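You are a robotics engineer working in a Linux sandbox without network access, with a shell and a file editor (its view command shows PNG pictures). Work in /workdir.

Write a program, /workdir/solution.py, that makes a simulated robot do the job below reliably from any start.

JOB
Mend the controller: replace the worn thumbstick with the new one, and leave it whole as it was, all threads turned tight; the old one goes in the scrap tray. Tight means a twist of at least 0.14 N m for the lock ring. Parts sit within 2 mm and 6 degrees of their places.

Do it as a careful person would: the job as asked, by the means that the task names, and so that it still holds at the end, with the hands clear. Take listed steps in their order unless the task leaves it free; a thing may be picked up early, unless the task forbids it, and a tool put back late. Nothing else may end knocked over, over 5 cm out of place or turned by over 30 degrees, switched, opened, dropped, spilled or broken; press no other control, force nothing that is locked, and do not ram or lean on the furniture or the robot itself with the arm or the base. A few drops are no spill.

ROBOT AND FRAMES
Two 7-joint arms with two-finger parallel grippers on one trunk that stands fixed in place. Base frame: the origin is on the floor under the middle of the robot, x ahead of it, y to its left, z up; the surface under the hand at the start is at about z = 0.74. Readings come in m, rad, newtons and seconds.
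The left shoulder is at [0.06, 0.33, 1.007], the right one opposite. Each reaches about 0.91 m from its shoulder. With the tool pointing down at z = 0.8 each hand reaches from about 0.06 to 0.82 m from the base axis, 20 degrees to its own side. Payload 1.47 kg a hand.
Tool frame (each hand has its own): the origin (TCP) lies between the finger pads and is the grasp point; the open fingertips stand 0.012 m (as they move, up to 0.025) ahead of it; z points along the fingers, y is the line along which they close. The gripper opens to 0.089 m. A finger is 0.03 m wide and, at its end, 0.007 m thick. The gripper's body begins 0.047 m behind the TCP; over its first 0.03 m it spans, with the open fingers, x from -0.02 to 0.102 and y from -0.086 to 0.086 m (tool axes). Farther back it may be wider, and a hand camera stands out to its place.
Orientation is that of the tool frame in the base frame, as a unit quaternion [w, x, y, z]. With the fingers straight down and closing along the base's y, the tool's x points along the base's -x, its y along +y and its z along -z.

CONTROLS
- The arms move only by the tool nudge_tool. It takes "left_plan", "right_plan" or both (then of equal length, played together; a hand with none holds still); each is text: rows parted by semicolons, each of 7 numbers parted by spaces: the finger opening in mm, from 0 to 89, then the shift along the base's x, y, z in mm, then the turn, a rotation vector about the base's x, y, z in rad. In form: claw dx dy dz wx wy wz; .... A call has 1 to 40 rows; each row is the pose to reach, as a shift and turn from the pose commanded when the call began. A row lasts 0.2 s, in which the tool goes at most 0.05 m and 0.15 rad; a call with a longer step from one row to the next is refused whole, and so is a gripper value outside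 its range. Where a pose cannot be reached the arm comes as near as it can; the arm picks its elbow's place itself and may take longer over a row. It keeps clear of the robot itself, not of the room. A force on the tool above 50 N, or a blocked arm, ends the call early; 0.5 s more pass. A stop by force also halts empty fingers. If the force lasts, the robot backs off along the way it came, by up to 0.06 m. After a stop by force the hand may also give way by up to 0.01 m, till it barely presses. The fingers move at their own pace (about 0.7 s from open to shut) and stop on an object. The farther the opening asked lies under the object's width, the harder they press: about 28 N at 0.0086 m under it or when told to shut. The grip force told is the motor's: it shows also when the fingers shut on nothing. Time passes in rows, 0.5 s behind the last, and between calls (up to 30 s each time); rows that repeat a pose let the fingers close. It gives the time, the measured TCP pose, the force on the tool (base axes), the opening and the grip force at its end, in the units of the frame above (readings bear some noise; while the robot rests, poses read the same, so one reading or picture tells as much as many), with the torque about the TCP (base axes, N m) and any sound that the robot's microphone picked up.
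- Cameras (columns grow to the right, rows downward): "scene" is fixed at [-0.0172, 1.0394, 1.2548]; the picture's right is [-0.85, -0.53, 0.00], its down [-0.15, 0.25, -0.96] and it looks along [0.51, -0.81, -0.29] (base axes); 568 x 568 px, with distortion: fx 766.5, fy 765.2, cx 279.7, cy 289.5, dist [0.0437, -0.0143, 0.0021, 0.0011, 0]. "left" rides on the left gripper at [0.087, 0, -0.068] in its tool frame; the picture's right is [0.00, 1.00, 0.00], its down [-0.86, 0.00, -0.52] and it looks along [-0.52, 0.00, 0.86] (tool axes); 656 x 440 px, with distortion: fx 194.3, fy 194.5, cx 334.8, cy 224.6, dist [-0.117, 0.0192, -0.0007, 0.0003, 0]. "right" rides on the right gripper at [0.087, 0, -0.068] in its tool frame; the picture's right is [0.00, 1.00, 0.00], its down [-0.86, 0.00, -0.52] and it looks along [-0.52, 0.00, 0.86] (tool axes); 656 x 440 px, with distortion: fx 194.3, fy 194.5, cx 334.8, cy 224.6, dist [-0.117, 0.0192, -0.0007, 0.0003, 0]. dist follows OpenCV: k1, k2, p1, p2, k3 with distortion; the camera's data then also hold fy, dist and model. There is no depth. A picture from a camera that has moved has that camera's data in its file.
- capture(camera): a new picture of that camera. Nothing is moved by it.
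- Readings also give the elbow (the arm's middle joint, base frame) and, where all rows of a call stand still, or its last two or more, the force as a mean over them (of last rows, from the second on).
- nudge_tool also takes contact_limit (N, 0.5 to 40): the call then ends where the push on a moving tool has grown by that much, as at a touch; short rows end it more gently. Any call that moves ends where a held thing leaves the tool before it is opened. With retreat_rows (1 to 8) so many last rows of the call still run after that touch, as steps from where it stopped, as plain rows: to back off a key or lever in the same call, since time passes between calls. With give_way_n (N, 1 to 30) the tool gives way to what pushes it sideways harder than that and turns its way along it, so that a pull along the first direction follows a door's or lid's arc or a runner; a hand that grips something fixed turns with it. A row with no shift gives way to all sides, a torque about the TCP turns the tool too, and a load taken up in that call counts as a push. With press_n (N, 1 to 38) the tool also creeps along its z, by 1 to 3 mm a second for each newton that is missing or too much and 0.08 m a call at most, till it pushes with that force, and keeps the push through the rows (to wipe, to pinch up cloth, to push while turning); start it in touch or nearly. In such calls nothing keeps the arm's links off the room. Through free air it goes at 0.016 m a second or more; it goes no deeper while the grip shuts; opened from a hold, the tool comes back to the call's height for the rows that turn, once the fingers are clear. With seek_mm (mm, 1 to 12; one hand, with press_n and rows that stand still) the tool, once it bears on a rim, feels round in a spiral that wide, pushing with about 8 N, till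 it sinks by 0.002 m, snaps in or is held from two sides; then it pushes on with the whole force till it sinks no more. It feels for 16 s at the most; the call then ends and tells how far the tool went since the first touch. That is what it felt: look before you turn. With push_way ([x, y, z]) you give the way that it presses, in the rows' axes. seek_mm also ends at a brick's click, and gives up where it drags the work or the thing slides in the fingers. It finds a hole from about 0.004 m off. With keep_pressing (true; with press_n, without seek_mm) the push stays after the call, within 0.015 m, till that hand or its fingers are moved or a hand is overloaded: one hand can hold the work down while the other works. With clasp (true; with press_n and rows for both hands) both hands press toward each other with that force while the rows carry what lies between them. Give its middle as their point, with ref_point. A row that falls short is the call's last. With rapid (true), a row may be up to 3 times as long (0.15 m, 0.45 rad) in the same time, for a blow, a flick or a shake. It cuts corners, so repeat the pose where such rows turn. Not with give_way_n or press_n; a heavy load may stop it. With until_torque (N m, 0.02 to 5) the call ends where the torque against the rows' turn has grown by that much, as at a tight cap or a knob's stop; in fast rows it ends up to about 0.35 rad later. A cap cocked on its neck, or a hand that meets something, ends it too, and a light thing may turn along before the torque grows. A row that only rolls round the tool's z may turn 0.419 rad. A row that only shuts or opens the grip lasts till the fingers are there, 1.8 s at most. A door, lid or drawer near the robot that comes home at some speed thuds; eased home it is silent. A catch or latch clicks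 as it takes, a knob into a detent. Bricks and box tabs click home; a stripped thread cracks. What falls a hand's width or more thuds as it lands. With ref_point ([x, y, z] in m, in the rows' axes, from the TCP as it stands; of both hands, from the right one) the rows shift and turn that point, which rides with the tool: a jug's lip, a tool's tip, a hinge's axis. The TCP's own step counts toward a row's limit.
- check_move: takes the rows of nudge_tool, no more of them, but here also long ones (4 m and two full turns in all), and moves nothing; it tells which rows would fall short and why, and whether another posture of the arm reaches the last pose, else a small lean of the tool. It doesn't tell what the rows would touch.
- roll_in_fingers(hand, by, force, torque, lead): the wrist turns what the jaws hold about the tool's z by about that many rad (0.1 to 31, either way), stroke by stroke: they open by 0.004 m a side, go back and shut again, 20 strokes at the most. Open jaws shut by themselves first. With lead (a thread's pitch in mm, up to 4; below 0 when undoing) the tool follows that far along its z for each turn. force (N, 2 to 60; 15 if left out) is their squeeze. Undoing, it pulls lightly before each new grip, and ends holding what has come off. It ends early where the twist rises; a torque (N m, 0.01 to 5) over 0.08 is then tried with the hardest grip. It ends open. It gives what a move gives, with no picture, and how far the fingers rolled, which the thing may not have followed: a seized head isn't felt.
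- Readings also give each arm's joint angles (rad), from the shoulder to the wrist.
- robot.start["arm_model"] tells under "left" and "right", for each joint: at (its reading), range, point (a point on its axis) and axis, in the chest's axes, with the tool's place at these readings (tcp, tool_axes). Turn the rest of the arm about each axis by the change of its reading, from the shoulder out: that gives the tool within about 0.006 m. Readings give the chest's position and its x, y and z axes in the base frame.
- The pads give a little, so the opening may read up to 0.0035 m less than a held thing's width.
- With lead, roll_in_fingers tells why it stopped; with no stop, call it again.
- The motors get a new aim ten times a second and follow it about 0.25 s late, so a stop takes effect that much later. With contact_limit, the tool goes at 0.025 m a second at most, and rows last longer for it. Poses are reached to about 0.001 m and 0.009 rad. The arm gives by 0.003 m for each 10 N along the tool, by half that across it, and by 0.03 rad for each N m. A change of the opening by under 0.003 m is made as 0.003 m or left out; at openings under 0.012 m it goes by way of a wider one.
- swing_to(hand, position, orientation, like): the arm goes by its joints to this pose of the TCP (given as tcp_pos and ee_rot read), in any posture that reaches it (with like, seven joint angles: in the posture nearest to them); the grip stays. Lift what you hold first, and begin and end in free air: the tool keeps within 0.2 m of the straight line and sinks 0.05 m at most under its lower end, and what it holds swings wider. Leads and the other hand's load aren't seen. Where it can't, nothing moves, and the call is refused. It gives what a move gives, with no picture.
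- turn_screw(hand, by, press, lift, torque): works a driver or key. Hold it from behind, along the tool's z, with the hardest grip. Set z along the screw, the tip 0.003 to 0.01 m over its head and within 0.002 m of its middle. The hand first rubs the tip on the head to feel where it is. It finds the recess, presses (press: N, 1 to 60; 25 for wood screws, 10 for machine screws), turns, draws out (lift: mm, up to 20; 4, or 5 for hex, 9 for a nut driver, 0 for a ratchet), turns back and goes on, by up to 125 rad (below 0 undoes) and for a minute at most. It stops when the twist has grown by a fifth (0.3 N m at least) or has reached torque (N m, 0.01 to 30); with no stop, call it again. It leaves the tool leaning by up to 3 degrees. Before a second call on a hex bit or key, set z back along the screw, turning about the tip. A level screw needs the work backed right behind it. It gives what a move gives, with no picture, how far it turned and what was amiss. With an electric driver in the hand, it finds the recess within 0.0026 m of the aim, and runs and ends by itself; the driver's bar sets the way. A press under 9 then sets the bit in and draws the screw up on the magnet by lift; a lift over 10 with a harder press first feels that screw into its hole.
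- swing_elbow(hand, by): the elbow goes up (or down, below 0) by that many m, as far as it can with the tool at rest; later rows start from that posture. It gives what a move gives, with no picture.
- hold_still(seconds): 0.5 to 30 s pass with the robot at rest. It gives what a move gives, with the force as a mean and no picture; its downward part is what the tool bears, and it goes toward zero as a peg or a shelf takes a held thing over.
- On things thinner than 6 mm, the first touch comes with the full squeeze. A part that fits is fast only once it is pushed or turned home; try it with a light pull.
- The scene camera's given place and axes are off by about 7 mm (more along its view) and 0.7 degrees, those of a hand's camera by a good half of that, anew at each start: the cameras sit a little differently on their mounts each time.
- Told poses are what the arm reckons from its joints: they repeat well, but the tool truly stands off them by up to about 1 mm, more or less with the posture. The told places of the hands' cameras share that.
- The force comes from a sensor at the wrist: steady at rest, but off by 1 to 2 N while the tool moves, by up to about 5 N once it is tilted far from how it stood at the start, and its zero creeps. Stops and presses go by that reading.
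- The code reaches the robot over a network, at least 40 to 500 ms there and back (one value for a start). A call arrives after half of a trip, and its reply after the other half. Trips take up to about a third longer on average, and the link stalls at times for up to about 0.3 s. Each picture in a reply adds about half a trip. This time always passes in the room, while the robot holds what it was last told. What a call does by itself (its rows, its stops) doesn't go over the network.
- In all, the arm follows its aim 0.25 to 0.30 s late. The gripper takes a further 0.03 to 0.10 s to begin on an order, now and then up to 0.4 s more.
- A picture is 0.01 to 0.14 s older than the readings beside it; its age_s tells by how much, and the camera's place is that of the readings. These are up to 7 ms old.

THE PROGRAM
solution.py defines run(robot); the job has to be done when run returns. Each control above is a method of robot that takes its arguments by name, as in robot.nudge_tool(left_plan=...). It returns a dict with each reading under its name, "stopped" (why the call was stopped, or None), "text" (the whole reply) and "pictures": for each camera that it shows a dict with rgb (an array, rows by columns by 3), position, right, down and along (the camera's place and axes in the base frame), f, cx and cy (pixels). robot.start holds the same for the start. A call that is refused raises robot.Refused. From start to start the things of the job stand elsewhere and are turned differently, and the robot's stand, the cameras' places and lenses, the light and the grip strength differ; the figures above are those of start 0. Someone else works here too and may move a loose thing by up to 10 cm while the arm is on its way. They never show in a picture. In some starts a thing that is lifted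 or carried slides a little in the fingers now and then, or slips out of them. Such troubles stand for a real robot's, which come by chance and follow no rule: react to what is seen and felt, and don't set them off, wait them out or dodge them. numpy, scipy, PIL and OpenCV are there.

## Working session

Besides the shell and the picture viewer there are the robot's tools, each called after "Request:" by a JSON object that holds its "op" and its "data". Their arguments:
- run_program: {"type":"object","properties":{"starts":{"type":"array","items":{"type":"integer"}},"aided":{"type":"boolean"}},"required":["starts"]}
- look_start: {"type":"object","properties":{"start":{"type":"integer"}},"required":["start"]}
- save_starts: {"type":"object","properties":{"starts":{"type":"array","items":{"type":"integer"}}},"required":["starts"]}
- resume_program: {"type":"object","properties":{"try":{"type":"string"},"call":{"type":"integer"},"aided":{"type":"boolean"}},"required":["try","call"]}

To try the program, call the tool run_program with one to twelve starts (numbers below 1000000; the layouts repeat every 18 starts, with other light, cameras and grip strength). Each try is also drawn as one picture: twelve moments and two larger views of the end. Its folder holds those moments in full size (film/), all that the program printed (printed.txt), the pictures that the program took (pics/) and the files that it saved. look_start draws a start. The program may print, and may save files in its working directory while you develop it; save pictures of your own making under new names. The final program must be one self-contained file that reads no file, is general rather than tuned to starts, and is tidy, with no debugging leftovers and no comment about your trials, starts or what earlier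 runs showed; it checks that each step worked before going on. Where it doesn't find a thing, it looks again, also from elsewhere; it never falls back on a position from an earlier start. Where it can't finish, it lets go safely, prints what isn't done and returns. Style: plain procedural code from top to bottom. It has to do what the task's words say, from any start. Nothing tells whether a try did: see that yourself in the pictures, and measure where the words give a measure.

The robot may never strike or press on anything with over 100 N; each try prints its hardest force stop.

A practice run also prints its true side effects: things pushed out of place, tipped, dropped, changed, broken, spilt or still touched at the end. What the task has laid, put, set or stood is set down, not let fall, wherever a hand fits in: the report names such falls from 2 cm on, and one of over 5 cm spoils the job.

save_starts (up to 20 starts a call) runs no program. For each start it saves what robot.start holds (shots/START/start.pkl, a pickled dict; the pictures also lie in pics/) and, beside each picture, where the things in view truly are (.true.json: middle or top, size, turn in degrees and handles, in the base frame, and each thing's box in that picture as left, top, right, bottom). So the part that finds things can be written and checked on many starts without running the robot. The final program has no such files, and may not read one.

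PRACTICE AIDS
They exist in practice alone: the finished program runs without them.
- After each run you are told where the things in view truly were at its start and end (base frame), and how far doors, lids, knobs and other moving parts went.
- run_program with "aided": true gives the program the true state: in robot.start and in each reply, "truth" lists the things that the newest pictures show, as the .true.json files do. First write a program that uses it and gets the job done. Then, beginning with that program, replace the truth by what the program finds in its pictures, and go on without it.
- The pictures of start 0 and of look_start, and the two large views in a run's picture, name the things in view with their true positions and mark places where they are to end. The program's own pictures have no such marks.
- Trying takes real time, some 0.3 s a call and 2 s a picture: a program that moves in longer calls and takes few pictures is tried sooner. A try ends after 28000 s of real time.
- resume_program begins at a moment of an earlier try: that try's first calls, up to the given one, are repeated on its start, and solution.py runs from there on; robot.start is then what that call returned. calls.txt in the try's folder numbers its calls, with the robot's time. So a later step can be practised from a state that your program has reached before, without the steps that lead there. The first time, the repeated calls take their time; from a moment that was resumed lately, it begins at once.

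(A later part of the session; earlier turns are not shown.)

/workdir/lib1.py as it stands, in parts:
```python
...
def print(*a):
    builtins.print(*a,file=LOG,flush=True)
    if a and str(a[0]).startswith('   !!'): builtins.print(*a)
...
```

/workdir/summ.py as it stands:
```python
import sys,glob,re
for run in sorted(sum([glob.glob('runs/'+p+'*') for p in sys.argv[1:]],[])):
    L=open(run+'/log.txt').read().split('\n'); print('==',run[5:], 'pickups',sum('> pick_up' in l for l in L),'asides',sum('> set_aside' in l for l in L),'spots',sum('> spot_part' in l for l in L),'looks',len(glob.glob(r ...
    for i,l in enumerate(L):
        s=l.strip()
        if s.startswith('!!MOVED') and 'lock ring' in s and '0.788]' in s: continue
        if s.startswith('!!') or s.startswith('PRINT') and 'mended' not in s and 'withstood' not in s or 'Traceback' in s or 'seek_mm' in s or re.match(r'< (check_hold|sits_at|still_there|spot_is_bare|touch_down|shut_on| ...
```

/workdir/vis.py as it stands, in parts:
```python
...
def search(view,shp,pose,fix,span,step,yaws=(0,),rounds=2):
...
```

Request:
{"op": "run_program", "data": {"starts": [127,128,129,130,132,134,135,136], "aided": true}}

```text
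start 127: the program ran to its end; ended at 403 s after 167 calls; force stops 0; side effects: service worn was dropped, not set down; picture: runs/018_start127/film.png
truly, at the start (base frame, m): new thumbstick middle [0.581, -0.005, 0.756], turned 81.0 degrees; face plate middle [0.625, 0.14, 0.798], turned -90.0 degrees; lock ring middle [0.625, 0.14, 0.788], turned -90.0 degrees; worn thumbstick middle [0.632, 0.14, 0.8], turned -90.0 degrees; scrap tray top [0.642, -0.126, 0.744], turned 78.0 degrees; scrap tray middle [0.642, -0.126, 0.753], turned 78.0 degrees
truly, at the end (base frame, m): new thumbstick middle [0.581, -0.004, 0.756], turned 81.0 degrees; dust collar middle [0.486, 0.006, 0.744], turned -90.0 degrees; face plate middle [0.549, 0.282, 0.749], turned -90.0 degrees; lock ring middle [0.658, 0.276, 0.746], turned -90.0 degrees; worn thumbstick middle [0.716, -0.061, 0.748], turned 69.0 degrees; scrap tray top [0.642, -0.126, 0.744], turned 78.0 degrees; scrap tray middle [0.642, -0.126, 0.753], turned 78.0 degrees; leaflet middle [0.863, 0.057, 0.873], turned -106.0 degrees
#49 The lock ring slipped out of the fingers.
#80 The face plate slipped out of the fingers.
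#124 The worn thumbstick slipped out of the fingers.
#163 Stopped: the worn thumbstick is out of reach. Not done: scrap the worn thumbstick, put in the new thumbstick, put in the dust collar, put in the face plate, screw on the lock ring.

start 128: the program ran to its end; ended at 655 s after 295 calls; force stops 0; side effects: none; picture: runs/018_start128/film.png
truly, at the start (base frame, m): new thumbstick middle [0.535, 0.025, 0.756], turned 61.0 degrees; face plate middle [0.625, 0.09, 0.798], turned -90.0 degrees; lock ring middle [0.625, 0.09, 0.788], turned -90.0 degrees; worn thumbstick middle [0.632, 0.09, 0.8], turned -90.0 degrees; scrap tray top [0.601, -0.104, 0.744], turned -43.0 degrees; scrap tray middle [0.601, -0.104, 0.753], turned -43.0 degrees
truly, at the end (base frame, m): new thumbstick middle [0.632, 0.09, 0.801], turned -180.0 degrees; face plate middle [0.625, 0.09, 0.798], turned -90.0 degrees; lock ring middle [0.625, 0.09, 0.788], turned -87.0 degrees; worn thumbstick middle [0.605, -0.101, 0.752], turned 142.0 degrees; scrap tray top [0.601, -0.104, 0.744], turned -43.0 degrees; scrap tray middle [0.601, -0.104, 0.753], turned -43.0 degrees; leaflet middle [0.869, -0.049, 0.873], turned -99.0 degrees
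#66 The face plate slipped out of the fingers.
#103 The dust collar slipped out of the fingers.
#132 The worn thumbstick slipped out of the fingers.
#219 The face plate slipped out of the fingers.
#290 The controller is mended, and the worn thumbstick is in the scrap tray.

start 129: the program ran to its end; ended at 1310 s after 571 calls; force stops 0; side effects: none; picture: runs/018_start129/film.png
truly, at the start (base frame, m): new thumbstick middle [0.517, -0.048, 0.756], turned 174.0 degrees; face plate middle [0.625, 0.09, 0.798], turned -90.0 degrees; lock ring middle [0.625, 0.09, 0.788], turned -90.0 degrees; worn thumbstick middle [0.632, 0.09, 0.8], turned -90.0 degrees; scrap tray top [0.677, -0.04, 0.744], turned -91.0 degrees
truly, at the end (base frame, m): new thumbstick middle [0.632, 0.09, 0.801], turned -180.0 degrees; face plate middle [0.625, 0.09, 0.798], turned -90.0 degrees; lock ring middle [0.625, 0.09, 0.788], turned -111.0 degrees; worn thumbstick middle [0.668, -0.038, 0.76], turned -121.0 degrees; scrap tray top [0.677, -0.04, 0.744], turned -91.0 degrees; scrap tray middle [0.677, -0.04, 0.753], turned -91.0 degrees; leaflet middle [0.855, 0.031, 0.873], turned -84.0 degrees
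#47 The lock ring slipped out of the fingers.
#97 The dust collar slipped out of the fingers.
#529 The lock ring slipped out of the fingers.
#567 The controller is mended, and the worn thumbstick is in the scrap tray.

start 130: the program ran to its end; ended at 686 s after 261 calls; force stops 0; side effects: none; picture: runs/018_start130/film.png
truly, at the start (base frame, m): new thumbstick middle [0.614, 0.023, 0.756], turned 138.0 degrees; face plate middle [0.675, 0.14, 0.798], turned -90.0 degrees; lock ring middle [0.675, 0.14, 0.788], turned -90.0 degrees; worn thumbstick middle [0.682, 0.14, 0.8], turned -90.0 degrees; scrap tray top [0.635, -0.15, 0.744], turned 169.0 degrees; scrap tray middle [0.635, -0.15, 0.753], turned 169.0 degrees
truly, at the end (base frame, m): new thumbstick middle [0.682, 0.14, 0.801], turned 90.0 degrees; face plate middle [0.676, 0.14, 0.798], turned -90.0 degrees; lock ring middle [0.675, 0.14, 0.788], turned -91.0 degrees; worn thumbstick middle [0.631, -0.138, 0.752], turned 141.0 degrees; scrap tray top [0.635, -0.15, 0.744], turned 169.0 degrees; leaflet middle [0.871, 0.238, 0.873], turned -76.0 degrees; scrap tray middle [0.635, -0.15, 0.753], turned 169.0 degrees
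#74 The dust collar slipped out of the fingers.
#109 The worn thumbstick slipped out of the fingers.
#161 The new thumbstick slipped out of the fingers.
#257 The controller is mended, and the worn thumbstick is in the scrap tray.

start 132: the program ran to its end; ended at 593 s after 195 calls; force stops 0; side effects: service worn was dropped, not set down; picture: runs/018_start132/film.png
truly, at the start (base frame, m): new thumbstick middle [0.482, -0.099, 0.756], turned -148.0 degrees; face plate middle [0.625, 0.09, 0.798], turned -90.0 degrees; lock ring middle [0.625, 0.09, 0.788], turned -90.0 degrees; worn thumbstick middle [0.632, 0.09, 0.8], turned -90.0 degrees; scrap tray top [0.677, -0.08, 0.744], turned -16.0 degrees
truly, at the end (base frame, m): new thumbstick middle [0.482, -0.099, 0.756], turned -148.0 degrees; dust collar middle [0.568, 0.317, 0.744], turned -90.0 degrees; face plate middle [0.52, 0.218, 0.749], turned -90.0 degrees; lock ring middle [0.638, 0.23, 0.746], turned -90.0 degrees; worn thumbstick middle [0.628, 0.036, 0.748], turned 7.0 degrees; scrap tray top [0.677, -0.08, 0.744], turned -16.0 degrees; scrap tray middle [0.677, -0.08, 0.753], turned -16.0 degrees; leaflet middle [0.879, 0.025, 0.873], turned -86.0 degrees
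#96 The worn thumbstick slipped out of the fingers.
#192 Stopped: the worn thumbstick could not be picked up. Not done: scrap the worn thumbstick, put in the new thumbstick, put in the dust collar, put in the face plate, screw on the lock ring.

start 134: the program ran to its end; ended at 1073 s after 424 calls; force stops 0; side effects: none; picture: runs/018_start134/film.png
truly, at the start (base frame, m): new thumbstick middle [0.651, -0.017, 0.756], turned -159.0 degrees; face plate middle [0.625, 0.04, 0.798], turned -90.0 degrees; lock ring middle [0.625, 0.04, 0.788], turned -90.0 degrees; worn thumbstick middle [0.632, 0.04, 0.8], turned -90.0 degrees; scrap tray top [0.608, -0.154, 0.744], turned -105.0 degrees; scrap tray middle [0.608, -0.154, 0.753], turned -105.0 degrees
truly, at the end (base frame, m): new thumbstick middle [0.632, 0.04, 0.801], turned -180.0 degrees; face plate middle [0.626, 0.04, 0.798], turned -90.0 degrees; lock ring middle [0.625, 0.04, 0.788], turned 148.0 degrees; worn thumbstick middle [0.602, -0.147, 0.76], turned -132.0 degrees; scrap tray top [0.608, -0.154, 0.744], turned -105.0 degrees; scrap tray middle [0.608, -0.154, 0.753], turned -105.0 degrees; leaflet middle [0.874, -0.07, 0.873], turned -77.0 degrees
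#44 The lock ring slipped out of the fingers.
#99 The dust collar slipped out of the fingers.
#150 The new thumbstick slipped out of the fingers.
#419 The controller is mended, and the worn thumbstick is in the scrap tray.

start 135: the program ran to its end; ended at 861 s after 317 calls; force stops 0; side effects: none; picture: runs/018_start135/film.png
truly, at the start (base frame, m): new thumbstick middle [0.53, 0.227, 0.756], turned 86.0 degrees; face plate middle [0.575, 0.09, 0.798], turned -90.0 degrees; lock ring middle [0.575, 0.09, 0.788], turned -90.0 degrees; worn thumbstick middle [0.582, 0.09, 0.8], turned -90.0 degrees; scrap tray top [0.473, -0.205, 0.744], turned 138.0 degrees; scrap tray middle [0.473, -0.205, 0.753], turned 138.0 degrees; leaflet middle [0.812, 0.031, 0.873], turned -85.0 degrees
truly, at the end (base frame, m): new thumbstick middle [0.582, 0.09, 0.801], turned 90.0 degrees; dust collar middle [0.582, 0.09, 0.799], turned -95.0 degrees; face plate middle [0.527, 0.24, 0.762], turned 80.0 degrees; lock ring middle [0.638, 0.216, 0.746], turned -90.0 degrees; worn thumbstick middle [0.468, -0.2, 0.76], turned 127.0 degrees; scrap tray top [0.473, -0.205, 0.744], turned 138.0 degrees; leaflet middle [0.812, 0.031, 0.873], turned -85.0 degrees; scrap tray middle [0.473, -0.205, 0.753], turned 138.0 degrees
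#83 The dust collar slipped out of the fingers.
#112 The worn thumbstick slipped out of the fingers.
#199 The face plate slipped out of the fingers.
#312 Stopped: the face plate could not be picked up. Not done: put in the face plate, screw on the lock ring.

start 136: the program ran to its end; ended at 681 s after 268 calls; force stops 0; side effects: none; picture: runs/018_start136/film.png
truly, at the start (base frame, m): new thumbstick middle [0.652, -0.068, 0.756], turned -167.0 degrees; face plate middle [0.675, 0.04, 0.798], turned -90.0 degrees; lock ring middle [0.675, 0.04, 0.788], turned -90.0 degrees; worn thumbstick middle [0.682, 0.04, 0.8], turned -90.0 degrees; scrap tray top [0.556, -0.177, 0.744], turned -173.0 degrees; scrap tray middle [0.556, -0.177, 0.753], turned -173.0 degrees
truly, at the end (base frame, m): new thumbstick middle [0.682, 0.04, 0.801], turned -90.0 degrees; dust collar middle [0.682, 0.04, 0.799], turned -90.0 degrees; face plate middle [0.621, 0.234, 0.762], turned -46.0 degrees; lock ring middle [0.675, 0.04, 0.788], turned 179.0 degrees; worn thumbstick middle [0.551, -0.171, 0.752], turned -45.0 degrees; scrap tray top [0.556, -0.177, 0.744], turned -173.0 degrees; leaflet middle [0.907, -0.03, 0.873], turned -85.0 degrees; scrap tray middle [0.556, -0.177, 0.753], turned -173.0 degrees
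#95 The worn thumbstick slipped out of the fingers.
#208 The face plate slipped out of the fingers.
#225 The lock ring slipped out of the fingers.
#264 The controller is mended, and the worn thumbstick is in the scrap tray.
```

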